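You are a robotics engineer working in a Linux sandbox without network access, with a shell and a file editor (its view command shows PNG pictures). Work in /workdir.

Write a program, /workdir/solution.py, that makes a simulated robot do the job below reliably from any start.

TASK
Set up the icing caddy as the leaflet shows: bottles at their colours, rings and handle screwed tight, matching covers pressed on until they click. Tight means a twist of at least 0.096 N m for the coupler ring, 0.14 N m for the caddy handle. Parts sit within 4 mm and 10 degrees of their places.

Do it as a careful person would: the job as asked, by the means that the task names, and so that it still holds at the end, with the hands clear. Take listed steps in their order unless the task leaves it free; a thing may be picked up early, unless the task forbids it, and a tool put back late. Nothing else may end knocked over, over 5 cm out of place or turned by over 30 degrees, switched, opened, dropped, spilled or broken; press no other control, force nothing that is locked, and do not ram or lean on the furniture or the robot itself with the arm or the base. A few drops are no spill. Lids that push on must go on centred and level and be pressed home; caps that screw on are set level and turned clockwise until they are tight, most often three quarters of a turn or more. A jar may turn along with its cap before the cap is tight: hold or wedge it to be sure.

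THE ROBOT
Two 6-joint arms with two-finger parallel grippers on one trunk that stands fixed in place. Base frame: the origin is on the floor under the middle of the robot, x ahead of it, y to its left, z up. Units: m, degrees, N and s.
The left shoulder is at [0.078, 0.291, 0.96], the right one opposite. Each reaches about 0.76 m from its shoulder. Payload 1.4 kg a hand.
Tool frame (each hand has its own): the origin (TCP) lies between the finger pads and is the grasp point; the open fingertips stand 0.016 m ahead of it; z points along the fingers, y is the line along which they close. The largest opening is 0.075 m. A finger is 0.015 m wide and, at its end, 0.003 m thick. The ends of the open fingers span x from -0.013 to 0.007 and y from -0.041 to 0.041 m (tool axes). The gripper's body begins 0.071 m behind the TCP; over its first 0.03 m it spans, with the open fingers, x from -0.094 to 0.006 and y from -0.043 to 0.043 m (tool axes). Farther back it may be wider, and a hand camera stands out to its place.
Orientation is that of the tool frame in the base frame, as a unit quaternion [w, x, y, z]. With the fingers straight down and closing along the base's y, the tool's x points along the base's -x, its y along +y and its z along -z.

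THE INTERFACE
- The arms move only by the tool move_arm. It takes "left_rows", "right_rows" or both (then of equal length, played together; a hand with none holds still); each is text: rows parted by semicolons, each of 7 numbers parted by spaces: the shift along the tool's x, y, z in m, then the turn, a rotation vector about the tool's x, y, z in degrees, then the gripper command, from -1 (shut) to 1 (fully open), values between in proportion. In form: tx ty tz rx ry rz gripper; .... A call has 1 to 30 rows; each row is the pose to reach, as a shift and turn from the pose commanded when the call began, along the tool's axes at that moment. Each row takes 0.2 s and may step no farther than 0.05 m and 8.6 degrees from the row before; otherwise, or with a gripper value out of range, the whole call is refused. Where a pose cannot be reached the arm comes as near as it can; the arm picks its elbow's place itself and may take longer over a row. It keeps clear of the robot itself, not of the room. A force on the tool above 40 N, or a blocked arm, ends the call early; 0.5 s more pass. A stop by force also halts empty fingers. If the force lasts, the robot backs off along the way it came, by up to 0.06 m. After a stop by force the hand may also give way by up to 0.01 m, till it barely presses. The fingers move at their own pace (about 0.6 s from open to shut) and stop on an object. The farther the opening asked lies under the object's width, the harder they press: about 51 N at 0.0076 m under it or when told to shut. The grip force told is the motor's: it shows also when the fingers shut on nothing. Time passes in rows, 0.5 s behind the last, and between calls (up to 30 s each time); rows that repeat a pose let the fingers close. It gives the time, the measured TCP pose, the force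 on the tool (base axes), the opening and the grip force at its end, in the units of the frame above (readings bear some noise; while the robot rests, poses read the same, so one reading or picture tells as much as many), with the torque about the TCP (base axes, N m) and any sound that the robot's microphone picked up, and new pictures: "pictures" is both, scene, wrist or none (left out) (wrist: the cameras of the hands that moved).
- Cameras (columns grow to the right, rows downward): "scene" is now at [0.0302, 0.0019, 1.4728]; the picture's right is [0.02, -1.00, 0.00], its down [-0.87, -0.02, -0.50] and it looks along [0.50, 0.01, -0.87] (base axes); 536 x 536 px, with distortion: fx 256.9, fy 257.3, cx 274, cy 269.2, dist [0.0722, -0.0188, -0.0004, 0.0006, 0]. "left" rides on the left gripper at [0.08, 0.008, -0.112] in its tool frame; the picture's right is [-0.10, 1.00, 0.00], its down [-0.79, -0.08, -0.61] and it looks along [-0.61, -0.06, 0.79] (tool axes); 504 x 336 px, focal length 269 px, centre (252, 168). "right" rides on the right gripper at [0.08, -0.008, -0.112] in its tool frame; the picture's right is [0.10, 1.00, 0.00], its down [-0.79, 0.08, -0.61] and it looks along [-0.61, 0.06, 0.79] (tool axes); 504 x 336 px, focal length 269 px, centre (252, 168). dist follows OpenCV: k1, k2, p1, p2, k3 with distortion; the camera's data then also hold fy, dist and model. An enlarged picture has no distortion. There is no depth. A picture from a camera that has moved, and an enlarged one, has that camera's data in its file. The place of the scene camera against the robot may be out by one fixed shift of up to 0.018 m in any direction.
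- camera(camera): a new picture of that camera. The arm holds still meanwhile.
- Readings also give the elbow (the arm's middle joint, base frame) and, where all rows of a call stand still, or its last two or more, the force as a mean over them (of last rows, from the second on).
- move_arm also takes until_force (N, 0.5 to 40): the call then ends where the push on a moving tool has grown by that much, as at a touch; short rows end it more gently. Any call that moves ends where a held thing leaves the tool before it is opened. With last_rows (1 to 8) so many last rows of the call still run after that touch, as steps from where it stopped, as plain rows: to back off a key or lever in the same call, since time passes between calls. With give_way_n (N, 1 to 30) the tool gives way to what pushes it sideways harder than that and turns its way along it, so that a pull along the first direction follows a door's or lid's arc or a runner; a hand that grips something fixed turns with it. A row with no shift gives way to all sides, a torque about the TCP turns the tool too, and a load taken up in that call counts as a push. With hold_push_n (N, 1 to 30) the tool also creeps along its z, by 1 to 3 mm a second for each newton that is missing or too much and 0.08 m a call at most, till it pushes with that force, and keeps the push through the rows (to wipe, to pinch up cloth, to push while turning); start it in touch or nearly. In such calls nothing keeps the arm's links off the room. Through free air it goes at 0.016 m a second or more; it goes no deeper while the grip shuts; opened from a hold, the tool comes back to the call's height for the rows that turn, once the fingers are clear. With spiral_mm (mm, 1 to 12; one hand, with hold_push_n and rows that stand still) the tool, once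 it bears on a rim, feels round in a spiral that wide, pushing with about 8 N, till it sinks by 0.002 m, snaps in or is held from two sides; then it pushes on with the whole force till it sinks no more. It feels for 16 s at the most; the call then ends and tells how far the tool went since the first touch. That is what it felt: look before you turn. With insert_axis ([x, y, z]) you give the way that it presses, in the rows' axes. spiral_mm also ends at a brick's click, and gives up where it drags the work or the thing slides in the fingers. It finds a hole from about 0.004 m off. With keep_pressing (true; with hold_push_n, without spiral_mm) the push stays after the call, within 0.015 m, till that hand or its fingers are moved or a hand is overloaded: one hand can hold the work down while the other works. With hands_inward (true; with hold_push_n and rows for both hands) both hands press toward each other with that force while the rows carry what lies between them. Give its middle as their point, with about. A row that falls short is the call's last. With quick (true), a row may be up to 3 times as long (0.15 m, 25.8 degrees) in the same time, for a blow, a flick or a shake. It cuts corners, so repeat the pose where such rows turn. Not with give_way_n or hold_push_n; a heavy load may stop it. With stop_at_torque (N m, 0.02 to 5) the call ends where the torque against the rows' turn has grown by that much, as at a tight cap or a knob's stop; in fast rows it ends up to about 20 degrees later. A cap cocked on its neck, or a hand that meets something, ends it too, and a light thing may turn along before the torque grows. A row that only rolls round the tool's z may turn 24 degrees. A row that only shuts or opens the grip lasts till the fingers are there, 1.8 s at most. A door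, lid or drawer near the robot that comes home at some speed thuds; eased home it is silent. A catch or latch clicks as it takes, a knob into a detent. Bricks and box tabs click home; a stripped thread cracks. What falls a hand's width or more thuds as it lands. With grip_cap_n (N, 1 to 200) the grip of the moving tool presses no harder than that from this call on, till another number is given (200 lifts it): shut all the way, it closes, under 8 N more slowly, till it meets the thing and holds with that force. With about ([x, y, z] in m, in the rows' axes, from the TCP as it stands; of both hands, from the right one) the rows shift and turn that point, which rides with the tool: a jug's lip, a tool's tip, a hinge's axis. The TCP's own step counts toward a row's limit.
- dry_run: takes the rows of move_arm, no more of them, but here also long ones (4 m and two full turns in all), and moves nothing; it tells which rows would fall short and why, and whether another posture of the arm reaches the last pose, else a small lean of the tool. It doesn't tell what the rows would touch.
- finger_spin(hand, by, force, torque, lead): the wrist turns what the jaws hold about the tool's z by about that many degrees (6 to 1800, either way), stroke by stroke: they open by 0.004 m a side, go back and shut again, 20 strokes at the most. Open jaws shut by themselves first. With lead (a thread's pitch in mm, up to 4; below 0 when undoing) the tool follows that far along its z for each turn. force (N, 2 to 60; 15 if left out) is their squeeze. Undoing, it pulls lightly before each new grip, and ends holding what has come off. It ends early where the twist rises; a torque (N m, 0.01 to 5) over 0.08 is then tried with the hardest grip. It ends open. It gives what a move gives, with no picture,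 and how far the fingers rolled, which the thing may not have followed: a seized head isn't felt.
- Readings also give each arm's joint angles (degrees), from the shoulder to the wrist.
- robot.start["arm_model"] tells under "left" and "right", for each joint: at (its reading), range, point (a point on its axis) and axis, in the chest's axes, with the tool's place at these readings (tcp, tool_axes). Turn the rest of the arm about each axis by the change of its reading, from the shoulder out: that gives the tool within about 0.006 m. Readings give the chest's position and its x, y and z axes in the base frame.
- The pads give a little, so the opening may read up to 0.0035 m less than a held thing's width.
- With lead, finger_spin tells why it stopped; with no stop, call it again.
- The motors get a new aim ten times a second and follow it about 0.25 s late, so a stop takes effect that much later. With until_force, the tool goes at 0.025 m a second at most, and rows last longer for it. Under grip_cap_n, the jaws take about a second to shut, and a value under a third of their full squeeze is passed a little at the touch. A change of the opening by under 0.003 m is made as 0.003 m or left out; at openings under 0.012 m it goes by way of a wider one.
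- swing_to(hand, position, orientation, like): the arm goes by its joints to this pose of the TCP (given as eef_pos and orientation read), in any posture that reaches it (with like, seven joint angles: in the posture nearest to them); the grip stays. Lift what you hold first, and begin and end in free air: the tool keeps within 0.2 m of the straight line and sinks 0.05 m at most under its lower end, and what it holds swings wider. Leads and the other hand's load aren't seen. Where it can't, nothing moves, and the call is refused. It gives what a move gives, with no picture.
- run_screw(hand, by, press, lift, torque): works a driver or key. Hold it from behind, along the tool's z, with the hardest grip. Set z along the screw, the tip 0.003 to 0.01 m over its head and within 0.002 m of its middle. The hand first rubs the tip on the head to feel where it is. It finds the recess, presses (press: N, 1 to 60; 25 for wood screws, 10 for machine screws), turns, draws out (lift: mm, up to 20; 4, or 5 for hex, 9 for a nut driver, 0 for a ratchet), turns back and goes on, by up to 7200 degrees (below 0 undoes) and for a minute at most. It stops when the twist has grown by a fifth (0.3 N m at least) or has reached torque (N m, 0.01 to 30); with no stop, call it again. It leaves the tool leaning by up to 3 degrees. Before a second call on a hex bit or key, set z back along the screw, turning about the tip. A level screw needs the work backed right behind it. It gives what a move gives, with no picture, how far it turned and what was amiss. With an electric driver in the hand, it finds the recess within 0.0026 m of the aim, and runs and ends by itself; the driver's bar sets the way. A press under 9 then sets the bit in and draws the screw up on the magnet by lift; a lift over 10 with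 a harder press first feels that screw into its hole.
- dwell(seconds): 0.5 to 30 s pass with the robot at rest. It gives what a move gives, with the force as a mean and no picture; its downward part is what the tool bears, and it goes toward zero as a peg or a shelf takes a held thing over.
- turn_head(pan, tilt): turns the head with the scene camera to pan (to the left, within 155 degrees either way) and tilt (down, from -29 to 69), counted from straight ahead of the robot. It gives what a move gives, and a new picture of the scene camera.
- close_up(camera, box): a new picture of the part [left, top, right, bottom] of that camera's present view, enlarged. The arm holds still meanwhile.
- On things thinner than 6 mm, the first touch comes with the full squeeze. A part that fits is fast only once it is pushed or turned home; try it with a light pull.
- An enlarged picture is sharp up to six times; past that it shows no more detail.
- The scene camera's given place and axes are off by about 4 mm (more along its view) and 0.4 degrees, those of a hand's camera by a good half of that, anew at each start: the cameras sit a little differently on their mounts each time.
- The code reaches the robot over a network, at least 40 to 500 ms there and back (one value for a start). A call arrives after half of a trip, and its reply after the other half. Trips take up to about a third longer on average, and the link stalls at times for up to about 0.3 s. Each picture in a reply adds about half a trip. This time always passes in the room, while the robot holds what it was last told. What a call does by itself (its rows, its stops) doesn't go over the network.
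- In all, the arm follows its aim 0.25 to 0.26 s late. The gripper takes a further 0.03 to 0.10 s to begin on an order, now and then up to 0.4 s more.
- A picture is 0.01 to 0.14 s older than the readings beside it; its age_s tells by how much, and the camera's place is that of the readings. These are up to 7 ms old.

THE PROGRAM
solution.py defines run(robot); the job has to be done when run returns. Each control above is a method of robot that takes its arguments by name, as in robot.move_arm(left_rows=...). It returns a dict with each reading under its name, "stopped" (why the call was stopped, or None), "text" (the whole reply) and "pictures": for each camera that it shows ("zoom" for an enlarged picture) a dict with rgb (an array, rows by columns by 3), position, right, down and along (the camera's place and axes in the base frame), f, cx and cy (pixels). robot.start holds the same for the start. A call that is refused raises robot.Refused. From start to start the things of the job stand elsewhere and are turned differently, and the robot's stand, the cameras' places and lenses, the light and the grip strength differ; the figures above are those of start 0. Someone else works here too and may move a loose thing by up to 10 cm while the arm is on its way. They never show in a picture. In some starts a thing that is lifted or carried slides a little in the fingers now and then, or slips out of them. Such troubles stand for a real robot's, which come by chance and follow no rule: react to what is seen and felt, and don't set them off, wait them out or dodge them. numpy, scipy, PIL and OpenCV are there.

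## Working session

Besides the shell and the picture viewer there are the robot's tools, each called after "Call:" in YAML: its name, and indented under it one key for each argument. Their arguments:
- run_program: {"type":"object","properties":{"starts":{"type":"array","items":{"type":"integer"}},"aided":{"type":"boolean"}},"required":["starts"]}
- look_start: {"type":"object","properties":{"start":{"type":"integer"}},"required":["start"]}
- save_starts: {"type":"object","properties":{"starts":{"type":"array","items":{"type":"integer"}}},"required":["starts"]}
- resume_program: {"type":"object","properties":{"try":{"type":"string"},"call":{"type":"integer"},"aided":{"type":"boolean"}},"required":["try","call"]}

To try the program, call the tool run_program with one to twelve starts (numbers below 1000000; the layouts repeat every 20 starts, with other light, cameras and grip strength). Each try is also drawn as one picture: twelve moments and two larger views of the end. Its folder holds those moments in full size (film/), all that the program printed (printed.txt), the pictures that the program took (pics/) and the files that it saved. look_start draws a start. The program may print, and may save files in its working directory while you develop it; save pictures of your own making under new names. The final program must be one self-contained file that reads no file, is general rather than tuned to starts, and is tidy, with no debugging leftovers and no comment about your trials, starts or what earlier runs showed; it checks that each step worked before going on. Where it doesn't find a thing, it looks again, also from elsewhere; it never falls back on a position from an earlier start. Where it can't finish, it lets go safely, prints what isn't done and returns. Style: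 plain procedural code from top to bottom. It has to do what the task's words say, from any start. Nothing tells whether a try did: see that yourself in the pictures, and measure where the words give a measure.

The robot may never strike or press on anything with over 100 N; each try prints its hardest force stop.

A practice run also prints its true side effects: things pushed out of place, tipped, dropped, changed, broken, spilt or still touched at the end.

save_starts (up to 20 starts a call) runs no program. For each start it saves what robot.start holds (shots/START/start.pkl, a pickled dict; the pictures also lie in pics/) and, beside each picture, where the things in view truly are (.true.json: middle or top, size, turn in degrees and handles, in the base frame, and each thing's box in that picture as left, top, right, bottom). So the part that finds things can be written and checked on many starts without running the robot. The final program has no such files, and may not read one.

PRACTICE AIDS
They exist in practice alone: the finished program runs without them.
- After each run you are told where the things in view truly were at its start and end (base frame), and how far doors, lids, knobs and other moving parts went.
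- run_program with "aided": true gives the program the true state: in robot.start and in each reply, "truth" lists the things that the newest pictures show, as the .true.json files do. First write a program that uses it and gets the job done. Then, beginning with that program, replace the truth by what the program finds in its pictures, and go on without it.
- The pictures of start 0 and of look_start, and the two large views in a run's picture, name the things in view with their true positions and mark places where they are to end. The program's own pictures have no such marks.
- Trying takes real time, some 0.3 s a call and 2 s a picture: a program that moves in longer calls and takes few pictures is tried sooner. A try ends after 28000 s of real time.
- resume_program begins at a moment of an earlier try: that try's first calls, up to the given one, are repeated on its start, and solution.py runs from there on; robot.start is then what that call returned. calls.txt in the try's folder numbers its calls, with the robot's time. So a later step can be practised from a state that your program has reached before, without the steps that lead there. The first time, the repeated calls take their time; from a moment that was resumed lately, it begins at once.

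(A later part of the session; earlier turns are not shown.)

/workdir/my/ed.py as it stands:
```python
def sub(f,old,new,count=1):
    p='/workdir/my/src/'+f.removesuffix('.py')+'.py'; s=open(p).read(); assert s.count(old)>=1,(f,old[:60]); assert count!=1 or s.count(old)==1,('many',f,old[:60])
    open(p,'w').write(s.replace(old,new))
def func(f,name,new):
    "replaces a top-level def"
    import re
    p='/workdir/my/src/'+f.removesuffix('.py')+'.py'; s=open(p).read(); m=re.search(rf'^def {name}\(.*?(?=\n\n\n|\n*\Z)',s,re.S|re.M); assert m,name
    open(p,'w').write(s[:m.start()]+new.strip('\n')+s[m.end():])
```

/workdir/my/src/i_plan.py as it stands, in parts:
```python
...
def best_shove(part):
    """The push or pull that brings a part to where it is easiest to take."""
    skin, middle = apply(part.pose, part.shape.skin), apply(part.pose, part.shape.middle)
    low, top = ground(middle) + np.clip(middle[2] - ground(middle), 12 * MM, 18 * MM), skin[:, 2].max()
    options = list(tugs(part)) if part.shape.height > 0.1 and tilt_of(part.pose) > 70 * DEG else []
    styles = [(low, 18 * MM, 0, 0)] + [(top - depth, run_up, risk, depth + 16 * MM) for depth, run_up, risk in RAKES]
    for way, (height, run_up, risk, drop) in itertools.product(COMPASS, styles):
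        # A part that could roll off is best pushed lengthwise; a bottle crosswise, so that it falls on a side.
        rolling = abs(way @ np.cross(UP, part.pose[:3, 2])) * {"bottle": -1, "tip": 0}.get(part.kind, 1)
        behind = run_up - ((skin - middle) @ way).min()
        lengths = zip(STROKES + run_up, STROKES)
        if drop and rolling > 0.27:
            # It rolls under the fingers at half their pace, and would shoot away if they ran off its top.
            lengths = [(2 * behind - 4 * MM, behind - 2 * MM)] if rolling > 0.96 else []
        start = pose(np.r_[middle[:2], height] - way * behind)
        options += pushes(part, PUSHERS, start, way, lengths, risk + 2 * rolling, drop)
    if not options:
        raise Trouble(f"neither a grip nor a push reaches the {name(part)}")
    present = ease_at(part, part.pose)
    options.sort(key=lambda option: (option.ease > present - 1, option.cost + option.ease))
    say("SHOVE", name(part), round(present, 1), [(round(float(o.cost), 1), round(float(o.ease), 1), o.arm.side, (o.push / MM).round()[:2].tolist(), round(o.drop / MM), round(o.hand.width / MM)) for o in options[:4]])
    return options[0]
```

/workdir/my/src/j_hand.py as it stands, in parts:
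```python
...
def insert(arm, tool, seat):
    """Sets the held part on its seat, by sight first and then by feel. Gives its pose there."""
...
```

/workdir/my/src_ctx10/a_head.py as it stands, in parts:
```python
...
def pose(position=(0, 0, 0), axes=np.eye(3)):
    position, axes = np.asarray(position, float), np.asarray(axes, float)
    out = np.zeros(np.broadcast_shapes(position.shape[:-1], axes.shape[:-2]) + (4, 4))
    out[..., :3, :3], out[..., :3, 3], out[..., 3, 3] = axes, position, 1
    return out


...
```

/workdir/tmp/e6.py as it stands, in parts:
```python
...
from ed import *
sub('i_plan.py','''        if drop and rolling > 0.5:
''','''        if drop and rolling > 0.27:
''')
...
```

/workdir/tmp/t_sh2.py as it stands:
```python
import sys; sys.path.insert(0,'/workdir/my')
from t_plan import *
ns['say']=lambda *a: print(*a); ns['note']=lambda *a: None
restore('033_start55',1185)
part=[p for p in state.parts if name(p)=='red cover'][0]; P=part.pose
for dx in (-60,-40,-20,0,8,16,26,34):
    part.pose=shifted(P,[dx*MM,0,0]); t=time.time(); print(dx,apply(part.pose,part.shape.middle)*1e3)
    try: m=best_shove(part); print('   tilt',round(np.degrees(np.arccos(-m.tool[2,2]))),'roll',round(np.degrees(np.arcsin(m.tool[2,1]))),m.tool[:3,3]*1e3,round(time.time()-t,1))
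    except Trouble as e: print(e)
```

Call:
run_program:
  starts: [195,215,235,255]
  aided: true

```text
start 195: the program ran to its end; ended at 458 s after 240 calls; force stops 0; side effects: none; picture: runs/036_start195/film.png
truly, at the start (base frame, m): red icing bottle middle [0.425, 0.13, 0.821], turned -90.0 degrees; icing tip middle [0.355, -0.067, 0.773], turned -166.0 degrees; yellow icing bottle middle [0.53, 0.21, 0.821], turned -90.0 degrees; icing tip middle [0.653, -0.065, 0.773], turned -50.0 degrees; green icing bottle middle [0.53, 0.13, 0.821], turned -90.0 degrees; icing tip middle [0.382, -0.228, 0.785], turned -43.0 degrees; blue icing bottle middle [0.425, 0.21, 0.821], turned -90.0 degrees; icing tip middle [0.607, -0.196, 0.785], turned 121.0 degrees; coupler ring middle [0.485, -0.15, 0.774], turned -90.0 degrees; red tip cover middle [0.78, -0.277, 0.77], turned 167.0 degrees; coupler ring middle [0.485, -0.21, 0.774], turned -90.0 degrees; yellow tip cover middle [0.555, -0.15, 0.786], turned -90.0 degrees; coupler ring middle [0.485, -0.27, 0.774], turned -90.0 degrees; green tip cover middle [0.558, -0.292, 0.781], turned 166.0 degrees; coupler ring middle [0.485, -0.33, 0.774], turned -90.0 degrees; blue tip cover middle [0.535, -0.235, 0.781], turned -104.0 degrees
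truly, at the end (base frame, m): red icing bottle middle [0.425, 0.13, 0.821], turned -90.0 degrees; icing tip middle [0.355, -0.067, 0.773], turned -166.0 degrees; yellow icing bottle middle [0.53, 0.21, 0.821], turned -90.0 degrees; icing tip middle [0.653, -0.065, 0.773], turned -50.0 degrees; green icing bottle middle [0.53, 0.13, 0.821], turned -90.0 degrees; icing tip middle [0.382, -0.228, 0.785], turned -43.0 degrees; blue icing bottle middle [0.425, 0.21, 0.821], turned -90.0 degrees; icing tip middle [0.607, -0.196, 0.785], turned 121.0 degrees; tip brush middle [0.53, 0.28, 0.82], turned -90.0 degrees; coupler ring middle [0.485, -0.15, 0.774], turned -90.0 degrees; coupler ring middle [0.485, -0.21, 0.774], turned -90.0 degrees; yellow tip cover middle [0.555, -0.15, 0.786], turned -90.0 degrees; coupler ring middle [0.485, -0.27, 0.774], turned -90.0 degrees; green tip cover middle [0.558, -0.292, 0.781], turned 166.0 degrees; coupler ring middle [0.485, -0.33, 0.774], turned -90.0 degrees; blue tip cover middle [0.535, -0.235, 0.781], turned -104.0 degrees
Not done
real time 744 robot 516 calls 241 sim 429.9

start 215: the program ran to its end; ended at 482 s after 239 calls; force stops 0; side effects: none; picture: runs/036_start215/film.png
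truly, at the start (base frame, m): red icing bottle middle [0.425, 0.13, 0.821], turned -90.0 degrees; icing tip middle [0.355, -0.067, 0.773], turned -166.0 degrees; yellow icing bottle middle [0.53, 0.21, 0.821], turned -90.0 degrees; icing tip middle [0.653, -0.065, 0.773], turned -50.0 degrees; green icing bottle middle [0.53, 0.13, 0.821], turned -90.0 degrees; icing tip middle [0.382, -0.228, 0.785], turned -43.0 degrees; blue icing bottle middle [0.425, 0.21, 0.821], turned -90.0 degrees; icing tip middle [0.607, -0.196, 0.785], turned 121.0 degrees; coupler ring middle [0.485, -0.15, 0.774], turned -90.0 degrees; red tip cover middle [0.78, -0.277, 0.77], turned 167.0 degrees; coupler ring middle [0.485, -0.21, 0.774], turned -90.0 degrees; yellow tip cover middle [0.555, -0.15, 0.786], turned -90.0 degrees; coupler ring middle [0.485, -0.27, 0.774], turned -90.0 degrees; green tip cover middle [0.558, -0.292, 0.781], turned 166.0 degrees; coupler ring middle [0.485, -0.33, 0.774], turned -90.0 degrees; blue tip cover middle [0.535, -0.235, 0.781], turned -104.0 degrees
truly, at the end (base frame, m): red icing bottle middle [0.425, 0.13, 0.821], turned -90.0 degrees; icing tip middle [0.355, -0.067, 0.773], turned -166.0 degrees; yellow icing bottle middle [0.53, 0.21, 0.821], turned -90.0 degrees; icing tip middle [0.653, -0.065, 0.773], turned -50.0 degrees; green icing bottle middle [0.53, 0.13, 0.821], turned -90.0 degrees; icing tip middle [0.382, -0.228, 0.785], turned -43.0 degrees; blue icing bottle middle [0.425, 0.21, 0.821], turned -90.0 degrees; icing tip middle [0.607, -0.196, 0.785], turned 121.0 degrees; tip brush middle [0.53, 0.28, 0.82], turned -90.0 degrees; coupler ring middle [0.485, -0.15, 0.774], turned -90.0 degrees; red tip cover middle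 [0.839, -0.254, 0.77], turned -2.0 degrees; coupler ring middle [0.485, -0.21, 0.774], turned -90.0 degrees; yellow tip cover middle [0.555, -0.15, 0.786], turned -90.0 degrees; coupler ring middle [0.485, -0.27, 0.774], turned -90.0 degrees; green tip cover middle [0.558, -0.292, 0.781], turned 166.0 degrees; coupler ring middle [0.485, -0.33, 0.774], turned -90.0 degrees
Not done
real time 747 robot 527 calls 240 sim 427.4

start 235: the program ran to its end; ended at 593 s after 230 calls; force stops 0; side effects: none; picture: runs/036_start235/film.png
truly, at the start (base frame, m): red icing bottle middle [0.425, 0.13, 0.821], turned -90.0 degrees; icing tip middle [0.355, -0.067, 0.773], turned -166.0 degrees; yellow icing bottle middle [0.53, 0.21, 0.821], turned -90.0 degrees; icing tip middle [0.653, -0.065, 0.773], turned -50.0 degrees; green icing bottle middle [0.53, 0.13, 0.821], turned -90.0 degrees; icing tip middle [0.382, -0.228, 0.785], turned -43.0 degrees; blue icing bottle middle [0.425, 0.21, 0.821], turned -90.0 degrees; icing tip middle [0.607, -0.196, 0.785], turned 121.0 degrees; tip brush middle [0.53, 0.28, 0.82], turned -90.0 degrees; coupler ring middle [0.485, -0.15, 0.774], turned -90.0 degrees; red tip cover middle [0.78, -0.277, 0.77], turned 167.0 degrees; coupler ring middle [0.485, -0.21, 0.774], turned -90.0 degrees; yellow tip cover middle [0.555, -0.15, 0.786], turned -90.0 degrees; coupler ring middle [0.485, -0.27, 0.774], turned -90.0 degrees; green tip cover middle [0.558, -0.292, 0.781], turned 166.0 degrees; coupler ring middle [0.485, -0.33, 0.774], turned -90.0 degrees
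truly, at the end (base frame, m): red icing bottle middle [0.425, 0.13, 0.821], turned -90.0 degrees; icing tip middle [0.355, -0.067, 0.773], turned -166.0 degrees; yellow icing bottle middle [0.53, 0.21, 0.821], turned -90.0 degrees; icing tip middle [0.653, -0.065, 0.773], turned -50.0 degrees; green icing bottle middle [0.53, 0.13, 0.821], turned -90.0 degrees; icing tip middle [0.382, -0.228, 0.785], turned -43.0 degrees; blue icing bottle middle [0.425, 0.21, 0.821], turned -90.0 degrees; icing tip middle [0.601, -0.202, 0.785], turned 125.0 degrees; tip brush middle [0.53, 0.28, 0.82], turned -90.0 degrees; coupler ring middle [0.485, -0.15, 0.774], turned -90.0 degrees; red tip cover middle [0.839, -0.319, 0.77], turned -39.0 degrees; coupler ring middle [0.485, -0.21, 0.774], turned -90.0 degrees; yellow tip cover middle [0.555, -0.15, 0.786], turned -90.0 degrees; coupler ring middle [0.485, -0.27, 0.774], turned -90.0 degrees; green tip cover middle [0.558, -0.292, 0.781], turned 166.0 degrees; coupler ring middle [0.485, -0.33, 0.774], turned -90.0 degrees
Not done
real time 860 robot 620 calls 231 sim 559.9

start 255: the program ran to its end; ended at 432 s after 222 calls; force stops 0; side effects: none; picture: runs/036_start255/film.png
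truly, at the start (base frame, m): red icing bottle middle [0.425, 0.13, 0.821], turned -90.0 degrees; icing tip middle [0.355, -0.067, 0.773], turned -166.0 degrees; yellow icing bottle middle [0.53, 0.21, 0.821], turned -90.0 degrees; icing tip middle [0.653, -0.065, 0.773], turned -50.0 degrees; green icing bottle middle [0.53, 0.13, 0.821], turned -90.0 degrees; icing tip middle [0.382, -0.228, 0.785], turned -43.0 degrees; blue icing bottle middle [0.425, 0.21, 0.821], turned -90.0 degrees; icing tip middle [0.607, -0.196, 0.785], turned 121.0 degrees; tip brush middle [0.53, 0.28, 0.82], turned -90.0 degrees; coupler ring middle [0.485, -0.15, 0.774], turned -90.0 degrees; red tip cover middle [0.78, -0.277, 0.77], turned 167.0 degrees; coupler ring middle [0.485, -0.21, 0.774], turned -90.0 degrees; yellow tip cover middle [0.555, -0.15, 0.786], turned -90.0 degrees; coupler ring middle [0.485, -0.27, 0.774], turned -90.0 degrees; green tip cover middle [0.558, -0.292, 0.781], turned 166.0 degrees; coupler ring middle [0.485, -0.33, 0.774], turned -90.0 degrees
truly, at the end (base frame, m): red icing bottle middle [0.425, 0.13, 0.821], turned -90.0 degrees; icing tip middle [0.355, -0.067, 0.773], turned -166.0 degrees; yellow icing bottle middle [0.53, 0.21, 0.821], turned -90.0 degrees; icing tip middle [0.653, -0.065, 0.773], turned -50.0 degrees; green icing bottle middle [0.53, 0.13, 0.821], turned -90.0 degrees; icing tip middle [0.382, -0.228, 0.785], turned -43.0 degrees; blue icing bottle middle [0.425, 0.21, 0.821], turned -90.0 degrees; icing tip middle [0.607, -0.196, 0.785], turned 121.0 degrees; tip brush middle [0.53, 0.28, 0.82], turned -90.0 degrees; coupler ring middle [0.485, -0.15, 0.774], turned -90.0 degrees; red tip cover middle [0.733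, -0.219, 0.772], turned -33.0 degrees; coupler ring middle [0.485, -0.21, 0.774], turned -90.0 degrees; yellow tip cover middle [0.555, -0.15, 0.786], turned -90.0 degrees; coupler ring middle [0.485, -0.27, 0.774], turned -90.0 degrees; green tip cover middle [0.558, -0.292, 0.781], turned 166.0 degrees; coupler ring middle [0.485, -0.33, 0.774], turned -90.0 degrees
Not done
real time 772 robot 485 calls 223 sim 356.0
```

```bash
cd /workdir && for s in 195 215 235 255; do echo == $s; grep -E "AT|SHOVE|Setback|PLAN|STOP|  part|EXC" runs/036_start$s/say.txt | cut -c1-260; done
```

```text
== 195
[84]    AT [ 778. -277.  775.] [([0.78, -0.277, 0.77], 167.0, 90)]
[84] SHOVE red cover 29.6 [(6.8, 26.5, 'right', [-34.0, 59.0], 0, -10), (5.5, 28.0, 'right', [-21.0, 37.0], 0, -10), (12.4, 25.8, 'right', [-51.0, 0.0], 21, -10), (12.3, 27.0, 'right', [-35.0, 0.0], 21, -10)]
[88]   part red cover 0.7 73 [-0.66 -1.74 -4.87] [ 0.02 -0.    0.09]
[108]    AT [ 753. -234.  775.] [([0.754, -0.224, 0.771], -22.0, 97)]
[108] SHOVE red cover 26.5 [(13.2, 22.6, 'right', [-51.0, 0.0], 21, -10), (3.9, 28.8, 'right', [22.0, 37.0], 0, -10), (5.6, 29.9, 'right', [37.0, 21.0], 0, -10), (4.7, 31.1, 'right', [34.0, 59.0], 0, -10)]
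[112]   part red cover 0.55 102 [-2.12  0.9  -0.56] [ 3.23 -0.83 -6.53]
[135]    AT [ 727. -234.  775.] [([0.754, -0.224, 0.771], -23.0, 97)]
[135] SHOVE red cover 22.6 [(4.9, 25.0, 'right', [22.0, 37.0], 0, -10), (6.1, 25.7, 'right', [37.0, -22.0], 0, -10), (5.7, 26.4, 'right', [43.0, 0.0], 0, -10), (6.5, 26.1, 'right', [37.0, 21.0], 0, -10)]
[139]   part red cover 0.37 68 [3.03 4.6  3.7 ] [ 0.81 -0.22 -3.1 ]
Setback: the red cover is not where it was.
[157]    AT [ 742. -226.  778.] [([0.754, -0.224, 0.771], -23.0, 97)]
[157] SHOVE red cover 22.7 [(8.1, 21.2, 'right', [-21.0, 37.0], 0, -10), (5.6, 24.9, 'right', [22.0, 37.0], 0, -10), (8.5, 23.1, 'right', [0.0, 43.0], 0, -10), (7.0, 26.1, 'right', [37.0, 21.0], 0, -10)]
[161]   part red cover 0.48 93 [ 1.96 -0.64 -2.15] [ 0.53 -0.04 -0.75]
Setback: the red cover lies the other way round.
[176]    AT [ 747. -227.  775.] [([0.754, -0.224, 0.771], -23.0, 97)]
[176] SHOVE red cover 26.1 [(11.0, 28.4, 'right', [17.0, 29.0], 28, -10), (11.3, 28.4, 'right', [23.0, 39.0], 21, -10), (11.6, 28.4, 'right', [17.0, 29.0], 21, -10), (12.7, 28.4, 'right', [13.0, 22.0], 21, -10)]
[180]   part red cover 0.8 73 [ 4.65 -0.37 -2.07] [-1.1   0.56 -0.6 ]
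[201]    AT [ 759. -205.  775.] [([0.76, -0.217, 0.772], -23.0, 100)]
Setback: neither a grip nor a push reaches the red cover.
[214]    AT [ 759. -205.  775.] [([0.76, -0.217, 0.772], -23.0, 100)]
Setback: neither a grip nor a push reaches the red cover.
[227]    AT [ 759. -205.  775.] [([0.76, -0.217, 0.772], -23.0, 100)]
Setback: neither a grip nor a push reaches the red cover.
[240]    AT [ 759. -205.  775.] [([0.76, -0.217, 0.772], -23.0, 100)]
Setback: neither a grip nor a push reaches the red cover.
== 215
[87]    AT [ 774. -269.  780.] [([0.78, -0.277, 0.77], 167.0, 90)]
[87] SHOVE red cover 29.1 [(5.3, 27.5, 'right', [-21.0, 37.0], 0, -10), (12.3, 25.3, 'right', [-51.0, 0.0], 21, -10), (12.3, 26.5, 'right', [-35.0, 0.0], 21, -10), (14.3, 27.3, 'right', [-23.0, 0.0], 21, -10)]
[91]   part red cover 0.69 60 [-1.11 -1.33 -5.01] [ 1.29 -0.3   0.68]
[113]    AT [ 762. -248.  780.] [([0.839, -0.254, 0.77], -2.0, 90)]
[113] SHOVE red cover 27.5 [(11.0, 23.7, 'right', [-51.0, 0.0], 28, -10), (13.7, 21.9, 'right', [-75.0, 0.0], 21, -10), (13.4, 24.9, 'right', [-35.0, 0.0], 21, -10), (14.6, 25.8, 'right', [-23.0, 0.0], 21, -10)]
[117]   part red cover 0.21 98 [-0.15  5.96  6.23] [-3.2   0.75 -0.62]
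Setback: the red cover is not where it was.
[159]    AT [ 825. -245.  780.] [([0.839, -0.254, 0.77], -2.0, 90)]
Setback: neither a grip nor a push reaches the red cover.
[174]    AT [ 825. -245.  780.] [([0.839, -0.254, 0.77], -2.0, 90)]
Setback: neither a grip nor a push reaches the red cover.
[187]    AT [ 825. -245.  780.] [([0.839, -0.254, 0.77], -2.0, 90)]
Setback: neither a grip nor a push reaches the red cover.
[200]    AT [ 825. -245.  780.] [([0.839, -0.254, 0.77], -2.0, 90)]
Setback: neither a grip nor a push reaches the red cover.
[213]    AT [ 825. -245.  780.] [([0.839, -0.254, 0.77], -2.0, 90)]
Setback: neither a grip nor a push reaches the red cover.
[226]    AT [ 825. -245.  780.] [([0.839, -0.254, 0.77], -2.0, 90)]
Setback: neither a grip nor a push reaches the red cover.
[239]    AT [ 825. -245.  780.] [([0.839, -0.254, 0.77], -2.0, 90)]
Setback: neither a grip nor a push reaches the red cover.
== 235
[87]    AT [ 779. -281.  769.] [([0.78, -0.277, 0.77], 167.0, 90)]
[87] SHOVE red cover 29.7 [(5.3, 28.1, 'right', [-21.0, 37.0], 0, -10), (12.3, 25.9, 'right', [-51.0, 0.0], 21, -10), (12.3, 27.1, 'right', [-35.0, 0.0], 21, -10), (14.3, 28.0, 'right', [-23.0, 0.0], 21, -10)]
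[91]   part red cover 0.71 79 [-0.32 -0.84 -4.62] [-0.02  0.01  0.28]
[112]    AT [ 767. -259.  769.] [([0.76, -0.25, 0.771], -19.0, 95)]
[112] SHOVE red cover 28.1 [(13.4, 22.5, 'right', [-75.0, 0.0], 21, -10), (13.6, 25.5, 'right', [-35.0, 0.0], 21, -10), (14.6, 26.4, 'right', [-23.0, 0.0], 21, -10), (3.4, 30.3, 'right', [22.0, 37.0], 0, -10)]
[116]   part red cover 0.64 37 [-5.57  0.32 -3.42] [ 4.68 -1.14 -3.97]
[137]    AT [ 729. -259.  769.] [([0.752, -0.247, 0.771], -21.0, 95)]
[137] SHOVE red cover 22.5 [(10.2, 18.7, 'right', [-51.0, 0.0], 28, -10), (12.3, 16.9, 'right', [-75.0, 0.0], 21, -10), (11.7, 18.7, 'right', [-51.0, 0.0], 21, -10), (12.5, 19.9, 'right', [-35.0, 0.0], 21, -10)]
[141]   part red cover 0.47 106 [11.42 -1.85  4.35] [ 0.06 -0.01  0.49]
[166]    AT [ 719. -244.  771.] [([0.728, -0.237, 0.771], -92.0, 96)]
[166] SHOVE red cover 19.4 [(2.2, 21.5, 'right', [22.0, 37.0], 0, -10), (3.7, 22.6, 'right', [37.0, -22.0], 0, -10), (3.5, 22.8, 'right', [37.0, 21.0], 0, -10), (4.0, 23.2, 'right', [43.0, 0.0], 0, -10)]
[170]   part red cover 0.66 89 [ 6.13  0.36 -3.58] [-1.27  0.33 -0.53]
Setback: the red cover lies the other way round.
[185]    AT [ 726. -244.  767.] [([0.728, -0.237, 0.771], -92.0, 96)]
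[185] SHOVE red cover 22.3 [(4.4, 24.5, 'right', [22.0, 37.0], 0, -10), (6.5, 22.8, 'right', [0.0, 43.0], 0, -10), (4.2, 26.0, 'right', [43.0, 0.0], 0, -10), (5.5, 25.3, 'right', [37.0, -22.0], 0, -10)]
[189]   part red cover 0.8 72 [ 0.42 -0.67  0.01] [-0.    0.01 -0.06]
[209]    AT [ 839. -323.  769.] [([0.839, -0.319, 0.77], -39.0, 90)]
Setback: neither a grip nor a push reaches the red cover.
[216]    AT [ 839. -323.  769.] [([0.839, -0.319, 0.77], -39.0, 90)]
Setback: neither a grip nor a push reaches the red cover.
[223]    AT [ 839. -323.  769.] [([0.839, -0.319, 0.77], -39.0, 90)]
Setback: neither a grip nor a push reaches the red cover.
[230]    AT [ 839. -323.  769.] [([0.839, -0.319, 0.77], -39.0, 90)]
Setback: neither a grip nor a push reaches the red cover.
== 255
[85]    AT [ 760. -282.  778.] [([0.78, -0.277, 0.77], 167.0, 90)]
[85] SHOVE red cover 26.9 [(6.9, 23.7, 'right', [-34.0, 59.0], 0, -10), (5.4, 25.2, 'right', [-21.0, 37.0], 0, -10), (9.6, 23.7, 'right', [-44.0, 25.0], 28, -10), (11.3, 23.7, 'right', [-44.0, 25.0], 21, -10)]
[89]   part red cover 0.66 59 [-3.13 -2.53 -6.49] [ 2.31 -0.57  1.16]
[111]    AT [ 735. -239.  778.] [([0.747, -0.236, 0.77], -26.0, 94)]
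[111] SHOVE red cover 23.7 [(16.1, 22.0, 'right', [-23.0, 0.0], 21, -10), (32.7, 21.0, 'right', [-34.0, 59.0], 0, -10), (32.7, 22.3, 'right', [-21.0, 37.0], 0, -10), (4.1, 26.0, 'right', [22.0, 37.0], 0, -10)]
[115]   part red cover 0.38 83 [-5.73  3.05  3.54] [-2.17  0.54 -0.56]
Setback: the red cover is not where it was.
[133]    AT [ 721. -243.  779.] [([0.747, -0.236, 0.77], -26.0, 94)]
[133] SHOVE red cover 22.1 [(7.2, 20.7, 'right', [-21.0, 37.0], 0, -10), (18.2, 21.1, 'right', [-15.0, 9.0], 21, -10), (33.9, 20.3, 'right', [-25.0, 15.0], 21, -10), (3.4, 24.4, 'right', [22.0, 37.0], 0, -10)]
[137]   part red cover 0.77 79 [ 3.14 -1.54 -5.72] [-0.82  0.5  -1.4 ]
[157]    AT [ 709. -221.  779.] [([0.733, -0.219, 0.772], -33.0, 98)]
Setback: neither a grip nor a push reaches the red cover.
[170]    AT [ 709. -221.  779.] [([0.733, -0.219, 0.772], -33.0, 98)]
Setback: neither a grip nor a push reaches the red cover.
[183]    AT [ 709. -221.  779.] [([0.733, -0.219, 0.772], -33.0, 98)]
Setback: neither a grip nor a push reaches the red cover.
[196]    AT [ 709. -221.  779.] [([0.733, -0.219, 0.772], -33.0, 98)]
Setback: neither a grip nor a push reaches the red cover.
[209]    AT [ 709. -221.  779.] [([0.733, -0.219, 0.772], -33.0, 98)]
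Setback: neither a grip nor a push reaches the red cover.
[222]    AT [ 709. -221.  779.] [([0.733, -0.219, 0.772], -33.0, 98)]
Setback: neither a grip nor a push reaches the red cover.
```

```bash
cd /workdir && for s in 75 95 115 135 155 175; do echo == $s; grep -E "AT|SHOVE|Setback|PLAN|STOP|EXC" runs/035_start$s/say.txt | cut -c1-170; done
```

```text
== 75
[82]    AT [ 784. -282.  777.] [([0.78, -0.277, 0.77], 167.0, 90)]
[82] SHOVE red cover [(24.9, 'right', [-83.0, 0.0], 21, -10), (27.7, 'right', [-72.0, 0.0], 21, -10), (34.2, 'right', [0.0, 43.0], 0, -10), (34.3, 'right', [-21.0, 37.0],
[107]    AT [ 795. -281.  777.] [([0.791, -0.276, 0.77], 167.0, 90)]
[107] SHOVE red cover [(36.0, 'right', [0.0, 43.0], 0, -10), (37.8, 'right', [22.0, 37.0], 0, -10), (39.2, 'right', [-72.0, 0.0], 21, -10), (39.9, 'right', [0.0, 33.0], 2
[131]    AT [ 795. -251.  777.] [([0.791, -0.254, 0.769], 154.0, 89)]
[131] SHOVE red cover [(53.9, 'right', [17.0, 29.0], 21, -10), (57.3, 'right', [29.0, 16.0], 21, -10), (65.7, 'right', [19.0, 11.0], 21, -10)]
[155]    AT [ 831. -281.  778.] [([0.827, -0.276, 0.77], -35.0, 90)]
Setback: neither a grip nor a push reaches the red cover.
[162]    AT [ 831. -281.  778.] [([0.827, -0.276, 0.77], -35.0, 90)]
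Setback: neither a grip nor a push reaches the red cover.
[169]    AT [ 831. -281.  778.] [([0.827, -0.276, 0.77], -35.0, 90)]
Setback: neither a grip nor a push reaches the red cover.
[176]    AT [ 831. -281.  778.] [([0.827, -0.276, 0.77], -35.0, 90)]
Setback: neither a grip nor a push reaches the red cover.
[183]    AT [ 831. -281.  778.] [([0.827, -0.276, 0.77], -35.0, 90)]
Setback: neither a grip nor a push reaches the red cover.
[190]    AT [ 831. -281.  778.] [([0.827, -0.276, 0.77], -35.0, 90)]
Setback: neither a grip nor a push reaches the red cover.
== 95
[85]    AT [ 792. -281.  775.] [([0.78, -0.277, 0.77], 167.0, 90)]
[85] SHOVE red cover [(26.0, 'right', [-83.0, 0.0], 21, -10), (28.9, 'right', [-72.0, 0.0], 21, -10), (35.4, 'right', [0.0, 43.0], 0, -10), (35.6, 'right', [-21.0, 37.0],
[110]    AT [ 763. -270.  775.] [([0.75, -0.266, 0.77], -14.0, 90)]
[110] SHOVE red cover [(19.7, 'right', [-83.0, 0.0], 28, -10), (20.7, 'right', [-83.0, 0.0], 21, -10), (21.9, 'right', [-72.0, -42.0], 28, -10), (23.6, 'right', [-72.0, -
[135]    AT [ 738. -265.  775.] [([0.726, -0.261, 0.77], 165.0, 90)]
[135] SHOVE red cover [(17.8, 'right', [-83.0, 0.0], 28, -10), (17.9, 'right', [-72.0, -42.0], 28, -10), (19.2, 'right', [-83.0, 0.0], 21, 0), (19.8, 'right', [-72.0, -42
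[158]    AT [ 661. -267.  775.] [([0.649, -0.263, 0.769], -179.0, 90)]
[158] PLAN red cover right -90 9.7 2 [ 4. 56. 73.  9. 93.  2.] [ -9.  32. 113.  39.  90.  -9.]
== 115
[83]    AT [ 784. -276.  770.] [([0.78, -0.277, 0.77], 167.0, 90)]
[83] SHOVE red cover [(25.2, 'right', [-83.0, 0.0], 21, -10), (27.9, 'right', [-72.0, 0.0], 21, -10), (34.3, 'right', [0.0, 43.0], 0, -10), (35.6, 'right', [-58.0, 0.0], 
[108]    AT [ 777. -269.  770.] [([0.773, -0.27, 0.77], -12.0, 90)]
[108] SHOVE red cover [(23.1, 'right', [-83.0, 0.0], 28, -10), (24.8, 'right', [-83.0, 0.0], 21, -10), (28.2, 'right', [-72.0, 0.0], 21, -10), (29.4, 'right', [-58.0, 0.0
[133]    AT [ 733. -258.  770.] [([0.729, -0.259, 0.77], 169.0, 90)]
[133] SHOVE red cover [(17.6, 'right', [-83.0, 0.0], 28, -10), (18.6, 'right', [-72.0, -42.0], 28, -10), (19.3, 'right', [-83.0, 0.0], 21, -10), (20.0, 'right', [-58.0, 0
[157]    AT [ 658. -258.  770.] [([0.655, -0.26, 0.77], 178.0, 90)]
[157] PLAN red cover right -90 9.7 2 [ 5. 58. 69. 11. 96.  6.] [ 23.  31. 122.  42. 101. -35.]
== 135
[82]    AT [ 785. -288.  776.] [([0.78, -0.277, 0.77], 167.0, 90)]
[82] SHOVE red cover [(22.4, 'right', [-83.0, 0.0], 28, -10), (24.2, 'right', [-83.0, 0.0], 21, -10), (27.5, 'right', [-72.0, 0.0], 21, -10), (33.1, 'right', [-58.0, 0.0]
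[106]    AT [ 744. -277.  776.] [([0.738, -0.266, 0.77], -11.0, 90)]
[106] SHOVE red cover [(16.3, 'right', [-83.0, 0.0], 28, -10), (17.5, 'right', [-72.0, -42.0], 28, -10), (17.6, 'right', [-72.0, 41.0], 28, -10), (17.8, 'right', [-83.0, 
[131]    AT [ 674. -280.  775.] [([0.668, -0.269, 0.77], 2.0, 90)]
[131] PLAN red cover right -90 9.8 2 [ 3. 65. 54. 25. 91.  1.] [ 16.  28. 120.  40.  92. -13.]
== 155
[85]    AT [ 786. -277.  775.] [([0.78, -0.277, 0.77], 167.0, 90)]
[85] SHOVE red cover [(25.2, 'right', [-83.0, 0.0], 21, -10), (28.0, 'right', [-72.0, 0.0], 21, -10), (34.4, 'right', [-50.0, 29.0], 28, -10), (34.5, 'right', [0.0, 43.0]
[110]    AT [ 753. -268.  775.] [([0.747, -0.267, 0.77], -14.0, 90)]
[110] SHOVE red cover [(18.1, 'right', [-83.0, 0.0], 28, -10), (19.2, 'right', [-83.0, 0.0], 21, -10), (20.0, 'right', [-72.0, -42.0], 28, -10), (21.0, 'right', [-72.0, -
[135]    AT [ 713. -250.  775.] [([0.707, -0.251, 0.77], 175.0, 90)]
[135] SHOVE red cover [(16.7, 'right', [-83.0, 0.0], 28, -10), (17.3, 'right', [-58.0, 0.0], 28, -10), (18.0, 'right', [-83.0, 0.0], 21, 0), (18.6, 'right', [-72.0, -42.0
[159]    AT [ 640. -258.  775.] [([0.635, -0.258, 0.769], 180.0, 89)]
[159] PLAN red cover right -90 9.7 2 [ 5. 53. 79.  6. 95.  4.] [ 23.  30. 123.  42. 101. -35.]
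== 175
[86]    AT [ 785. -270.  766.] [([0.78, -0.277, 0.77], 167.0, 90)]
[86] SHOVE red cover [(32.0, 'right', [-83.0, 0.0], 21, -10), (34.5, 'right', [0.0, 43.0], 0, -10), (34.8, 'right', [-72.0, 0.0], 21, -10), (35.8, 'right', [-58.0, 0.0], 
[110]    AT [ 745. -258.  766.] [([0.74, -0.265, 0.77], -12.0, 90)]
[110] SHOVE red cover [(16.4, 'right', [-83.0, 0.0], 28, -10), (18.1, 'right', [-72.0, -42.0], 28, -10), (18.2, 'right', [-83.0, 0.0], 21, -10), (20.0, 'right', [-72.0, -
[136]    AT [ 672. -261.  766.] [([0.667, -0.267, 0.77], 179.0, 90)]
[136] PLAN red cover right -90 9.9 2 [ 4. 66. 51. 26. 94.  4.] [ 25.  35. 118.  46. 103. -32.]
```

```bash
cd /workdir && cat > tmp/e7.py <<'EOF'
import sys; sys.path.insert(0,'/workdir/my')
from ed import *
sub('i_plan.py','''        # A part that could roll off is best pushed lengthwise; a bottle crosswise, so that it falls on a side.
        rolling = abs(way @ np.cross(UP, part.pose[:3, 2])) * {"bottle": -1, "tip": 0}.get(part.kind, 1)
''','''        # A part that could roll off is best pushed lengthwise, never aslant; a bottle crosswise, to fall on a side.
        rolling = abs(way @ np.cross(UP, part.pose[:3, 2])) * {"bottle": -1, "tip": 0}.get(part.kind, 1)
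        if 0.27 < rolling < 0.96:
            continue
''')
sub('i_plan.py','''        if drop and rolling > 0.27:
''','''        if drop and rolling > 0.5:
''')
sub('i_plan.py','''[(2 * behind - 4 * MM, behind - 2 * MM)] if rolling > 0.96 else []''','''[(2 * behind, behind)]''')
EOF
python3 tmp/e7.py && my/build.sh x30 && python3 tmp/t_sh2.py
```

```text
2202 solution.py
-60 [ 694.  -278.5  774.9]
SHOVE red cover 9.4 [(2.5, 5.0, 'right', [-81.0, 46.0], 0, 0), (2.5, 5.6, 'right', [-59.0, 34.0], 0, 0), (3.0, 5.3, 'right', [-68.0, 0.0], 0, 0), (3.0, 6.1, 'right', [-43.0, 0.0], 0, 0)]
   tilt 50 roll 15 [ 714.1 -297.2  785.2] 11.4
-40 [ 714.  -278.5  774.9]
SHOVE red cover 13.1 [(6.9, 8.2, 'right', [-55.0, 0.0], 28, 0), (8.9, 6.3, 'right', [-79.0, 0.0], 21, 0), (8.6, 8.2, 'right', [-55.0, 0.0], 21, 0), (9.4, 9.4, 'right', [-39.0, 0.0], 21, 0)]
   tilt 50 roll 0 [ 729.4 -278.5  816.8] 10.5
-20 [ 734.  -278.5  774.9]
SHOVE red cover 23.0 [(8.0, 11.3, 'right', [-55.0, 0.0], 28, -10), (10.6, 9.4, 'right', [-79.0, 0.0], 21, -10), (9.8, 11.3, 'right', [-55.0, 0.0], 21, -10), (9.9, 13.3, 'right', [-39.0, 0.0], 21, 0)]
   tilt 55 roll 32 [ 748.5 -278.5  815.7] 7.1
0 [ 754.  -278.5  774.9]
SHOVE red cover 26.0 [(11.7, 13.3, 'right', [-79.0, 0.0], 21, -10), (9.1, 21.9, 'right', [-55.0, 0.0], 28, -10), (8.8, 22.6, 'right', [-47.0, 27.0], 28, -10), (11.3, 21.1, 'right', [-68.0, 39.0], 21, -10)]
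   tilt 65 roll 52 [ 779.1 -278.5  813.3] 4.0
8 [ 762.  -278.5  774.9]
SHOVE red cover 27.2 [(9.7, 23.1, 'right', [-55.0, 0.0], 28, -10), (9.2, 23.8, 'right', [-47.0, 27.0], 28, -10), (12.0, 22.3, 'right', [-68.0, 39.0], 21, -10), (11.4, 23.1, 'right', [-55.0, 0.0], 21, -10)]
   tilt 65 roll -52 [ 777.1 -285.8  813.3] 2.8
16 [ 770.  -278.5  774.9]
SHOVE red cover 28.4 [(10.9, 25.0, 'right', [-47.0, 27.0], 28, -10), (11.4, 25.0, 'right', [-47.0, 27.0], 21, -10), (12.3, 24.3, 'right', [-55.0, 0.0], 21, -10), (12.4, 25.5, 'right', [-39.0, 0.0], 21, -10)]
   tilt 65 roll 52 [ 779.7 -288.4  813.3] 2.0
26 [ 780.  -278.5  774.9]
SHOVE red cover 29.9 [(13.0, 27.5, 'right', [-34.0, 19.0], 21, -10), (13.5, 27.0, 'right', [-39.0, 0.0], 21, -10), (3.7, 30.2, 'right', [0.0, 43.0], 0, -10), (7.5, 30.2, 'right', [0.0, 33.0], 28, -10)]
   tilt 65 roll 52 [ 782.2 -288.2  813.3] 1.0
34 [ 788.  -278.5  774.9]
SHOVE red cover 31.1 [(4.1, 31.4, 'right', [0.0, 43.0], 0, -10), (7.7, 31.4, 'right', [0.0, 33.0], 28, -10), (9.6, 31.4, 'right', [0.0, 33.0], 21, -10), (9.7, 31.4, 'right', [0.0, 45.0], 21, -10)]
   tilt 65 roll 52 [ 773.5 -319.1  781.7] 0.6
```

Call:
run_program:
  starts: [275,295,315,335]
  aided: true

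```text
start 275: the program ran to its end; ended at 523 s after 236 calls; force stops 0; side effects: icing cover red is still touched; picture: runs/037_start275/film.png
truly, at the start (base frame, m): red icing bottle middle [0.425, 0.13, 0.821], turned -90.0 degrees; icing tip middle [0.355, -0.067, 0.773], turned -166.0 degrees; yellow icing bottle middle [0.53, 0.21, 0.821], turned -90.0 degrees; icing tip middle [0.653, -0.065, 0.773], turned -50.0 degrees; green icing bottle middle [0.53, 0.13, 0.821], turned -90.0 degrees; icing tip middle [0.382, -0.228, 0.785], turned -43.0 degrees; blue icing bottle middle [0.425, 0.21, 0.821], turned -90.0 degrees; icing tip middle [0.607, -0.196, 0.785], turned 121.0 degrees; coupler ring middle [0.485, -0.15, 0.774], turned -90.0 degrees; red tip cover middle [0.78, -0.277, 0.77], turned 167.0 degrees; coupler ring middle [0.485, -0.21, 0.774], turned -90.0 degrees; yellow tip cover middle [0.555, -0.15, 0.786], turned -90.0 degrees; coupler ring middle [0.485, -0.27, 0.774], turned -90.0 degrees; green tip cover middle [0.558, -0.292, 0.781], turned 166.0 degrees; coupler ring middle [0.485, -0.33, 0.774], turned -90.0 degrees; blue tip cover middle [0.535, -0.235, 0.781], turned -104.0 degrees
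truly, at the end (base frame, m): red icing bottle middle [0.425, 0.13, 0.821], turned -90.0 degrees; icing tip middle [0.355, -0.067, 0.773], turned -166.0 degrees; yellow icing bottle middle [0.53, 0.21, 0.821], turned -90.0 degrees; icing tip middle [0.653, -0.065, 0.773], turned -50.0 degrees; green icing bottle middle [0.53, 0.13, 0.821], turned -90.0 degrees; icing tip middle [0.382, -0.228, 0.785], turned -43.0 degrees; blue icing bottle middle [0.425, 0.21, 0.821], turned -90.0 degrees; icing tip middle [0.607, -0.196, 0.785], turned 121.0 degrees; tip brush middle [0.53, 0.28, 0.82], turned -90.0 degrees; coupler ring middle [0.485, -0.15, 0.774], turned -90.0 degrees; red tip cover middle [0.67, -0.273, 0.803], turned -113.0 degrees; coupler ring middle [0.485, -0.21, 0.774], turned -90.0 degrees; yellow tip cover middle [0.555, -0.15, 0.786], turned -90.0 degrees; coupler ring middle [0.485, -0.27, 0.774], turned -90.0 degrees; green tip cover middle [0.558, -0.292, 0.781], turned 166.0 degrees; coupler ring middle [0.485, -0.33, 0.774], turned -90.0 degrees
Done
real time 749 robot 517 calls 237 sim 523.4

start 295: the program ran to its end; ended at 415 s after 165 calls; force stops 0; side effects: icing cover red is still touched; picture: runs/037_start295/film.png
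truly, at the start (base frame, m): red icing bottle middle [0.425, 0.13, 0.821], turned -90.0 degrees; icing tip middle [0.355, -0.067, 0.773], turned -166.0 degrees; yellow icing bottle middle [0.53, 0.21, 0.821], turned -90.0 degrees; icing tip middle [0.653, -0.065, 0.773], turned -50.0 degrees; green icing bottle middle [0.53, 0.13, 0.821], turned -90.0 degrees; icing tip middle [0.382, -0.228, 0.785], turned -43.0 degrees; blue icing bottle middle [0.425, 0.21, 0.821], turned -90.0 degrees; icing tip middle [0.607, -0.196, 0.785], turned 121.0 degrees; coupler ring middle [0.485, -0.15, 0.774], turned -90.0 degrees; red tip cover middle [0.78, -0.277, 0.77], turned 167.0 degrees; coupler ring middle [0.485, -0.21, 0.774], turned -90.0 degrees; yellow tip cover middle [0.555, -0.15, 0.786], turned -90.0 degrees; coupler ring middle [0.485, -0.27, 0.774], turned -90.0 degrees; green tip cover middle [0.558, -0.292, 0.781], turned 166.0 degrees; coupler ring middle [0.485, -0.33, 0.774], turned -90.0 degrees; blue tip cover middle [0.535, -0.235, 0.781], turned -104.0 degrees
truly, at the end (base frame, m): red icing bottle middle [0.425, 0.13, 0.821], turned -90.0 degrees; icing tip middle [0.355, -0.067, 0.773], turned -166.0 degrees; yellow icing bottle middle [0.53, 0.21, 0.821], turned -90.0 degrees; icing tip middle [0.653, -0.065, 0.773], turned -50.0 degrees; green icing bottle middle [0.53, 0.13, 0.821], turned -90.0 degrees; icing tip middle [0.382, -0.228, 0.785], turned -43.0 degrees; blue icing bottle middle [0.425, 0.21, 0.821], turned -90.0 degrees; icing tip middle [0.607, -0.196, 0.785], turned 121.0 degrees; tip brush middle [0.53, 0.28, 0.82], turned -90.0 degrees; coupler ring middle [0.485, -0.15, 0.774], turned -90.0 degrees; red tip cover middle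 [0.716, -0.271, 0.806], turned 169.0 degrees; coupler ring middle [0.485, -0.21, 0.774], turned -90.0 degrees; yellow tip cover middle [0.555, -0.15, 0.786], turned -90.0 degrees; coupler ring middle [0.485, -0.27, 0.774], turned -90.0 degrees; green tip cover middle [0.558, -0.292, 0.781], turned 166.0 degrees; coupler ring middle [0.485, -0.33, 0.774], turned -90.0 degrees
Done
real time 623 robot 408 calls 166 sim 415.1

start 315: the program ran to its end; ended at 578 s after 217 calls; force stops 0; side effects: icing cover red is still touched; picture: runs/037_start315/film.png
truly, at the start (base frame, m): red icing bottle middle [0.425, 0.13, 0.821], turned -90.0 degrees; icing tip middle [0.355, -0.067, 0.773], turned -166.0 degrees; yellow icing bottle middle [0.53, 0.21, 0.821], turned -90.0 degrees; icing tip middle [0.653, -0.065, 0.773], turned -50.0 degrees; green icing bottle middle [0.53, 0.13, 0.821], turned -90.0 degrees; icing tip middle [0.382, -0.228, 0.785], turned -43.0 degrees; blue icing bottle middle [0.425, 0.21, 0.821], turned -90.0 degrees; icing tip middle [0.607, -0.196, 0.785], turned 121.0 degrees; coupler ring middle [0.485, -0.15, 0.774], turned -90.0 degrees; red tip cover middle [0.78, -0.277, 0.77], turned 167.0 degrees; coupler ring middle [0.485, -0.21, 0.774], turned -90.0 degrees; yellow tip cover middle [0.555, -0.15, 0.786], turned -90.0 degrees; coupler ring middle [0.485, -0.27, 0.774], turned -90.0 degrees; green tip cover middle [0.558, -0.292, 0.781], turned 166.0 degrees; coupler ring middle [0.485, -0.33, 0.774], turned -90.0 degrees; blue tip cover middle [0.535, -0.235, 0.781], turned -104.0 degrees
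truly, at the end (base frame, m): red icing bottle middle [0.425, 0.13, 0.821], turned -90.0 degrees; icing tip middle [0.355, -0.067, 0.773], turned -166.0 degrees; yellow icing bottle middle [0.53, 0.21, 0.821], turned -90.0 degrees; icing tip middle [0.653, -0.065, 0.773], turned -50.0 degrees; green icing bottle middle [0.53, 0.13, 0.821], turned -90.0 degrees; icing tip middle [0.382, -0.228, 0.785], turned -43.0 degrees; blue icing bottle middle [0.425, 0.21, 0.821], turned -90.0 degrees; icing tip middle [0.607, -0.196, 0.785], turned 121.0 degrees; tip brush middle [0.53, 0.28, 0.82], turned -90.0 degrees; coupler ring middle [0.485, -0.15, 0.774], turned -90.0 degrees; red tip cover middle [0.718, -0.272, 0.803], turned 168.0 degrees; coupler ring middle [0.485, -0.21, 0.774], turned -90.0 degrees; yellow tip cover middle [0.555, -0.15, 0.786], turned -90.0 degrees; coupler ring middle [0.485, -0.27, 0.774], turned -90.0 degrees; green tip cover middle [0.558, -0.292, 0.781], turned 166.0 degrees; coupler ring middle [0.485, -0.33, 0.774], turned -90.0 degrees
Done
real time 797 robot 561 calls 218 sim 578.0

start 335: the program ran to its end; ended at 406 s after 167 calls; force stops 0; side effects: icing cover red is still touched; picture: runs/037_start335/film.png
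truly, at the start (base frame, m): red icing bottle middle [0.425, 0.13, 0.821], turned -90.0 degrees; icing tip middle [0.355, -0.067, 0.773], turned -166.0 degrees; yellow icing bottle middle [0.53, 0.21, 0.821], turned -90.0 degrees; icing tip middle [0.653, -0.065, 0.773], turned -50.0 degrees; green icing bottle middle [0.53, 0.13, 0.821], turned -90.0 degrees; icing tip middle [0.382, -0.228, 0.785], turned -43.0 degrees; blue icing bottle middle [0.425, 0.21, 0.821], turned -90.0 degrees; icing tip middle [0.607, -0.196, 0.785], turned 121.0 degrees; coupler ring middle [0.485, -0.15, 0.774], turned -90.0 degrees; red tip cover middle [0.78, -0.277, 0.77], turned 167.0 degrees; coupler ring middle [0.485, -0.21, 0.774], turned -90.0 degrees; yellow tip cover middle [0.555, -0.15, 0.786], turned -90.0 degrees; coupler ring middle [0.485, -0.27, 0.774], turned -90.0 degrees; green tip cover middle [0.558, -0.292, 0.781], turned 166.0 degrees; coupler ring middle [0.485, -0.33, 0.774], turned -90.0 degrees; blue tip cover middle [0.535, -0.235, 0.781], turned -104.0 degrees
truly, at the end (base frame, m): red icing bottle middle [0.425, 0.13, 0.821], turned -90.0 degrees; icing tip middle [0.355, -0.067, 0.773], turned -166.0 degrees; yellow icing bottle middle [0.53, 0.21, 0.821], turned -90.0 degrees; icing tip middle [0.653, -0.065, 0.773], turned -50.0 degrees; green icing bottle middle [0.53, 0.13, 0.821], turned -90.0 degrees; icing tip middle [0.382, -0.228, 0.785], turned -43.0 degrees; blue icing bottle middle [0.425, 0.21, 0.821], turned -90.0 degrees; icing tip middle [0.607, -0.196, 0.785], turned 121.0 degrees; tip brush middle [0.53, 0.28, 0.82], turned -90.0 degrees; coupler ring middle [0.485, -0.15, 0.774], turned -90.0 degrees; red tip cover middle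 [0.693, -0.261, 0.8], turned -29.0 degrees; coupler ring middle [0.485, -0.21, 0.774], turned -90.0 degrees; yellow tip cover middle [0.555, -0.15, 0.786], turned -90.0 degrees; coupler ring middle [0.485, -0.27, 0.774], turned -90.0 degrees; green tip cover middle [0.558, -0.292, 0.781], turned 166.0 degrees; coupler ring middle [0.485, -0.33, 0.774], turned -90.0 degrees
Done
real time 601 robot 393 calls 168 sim 406.2
```

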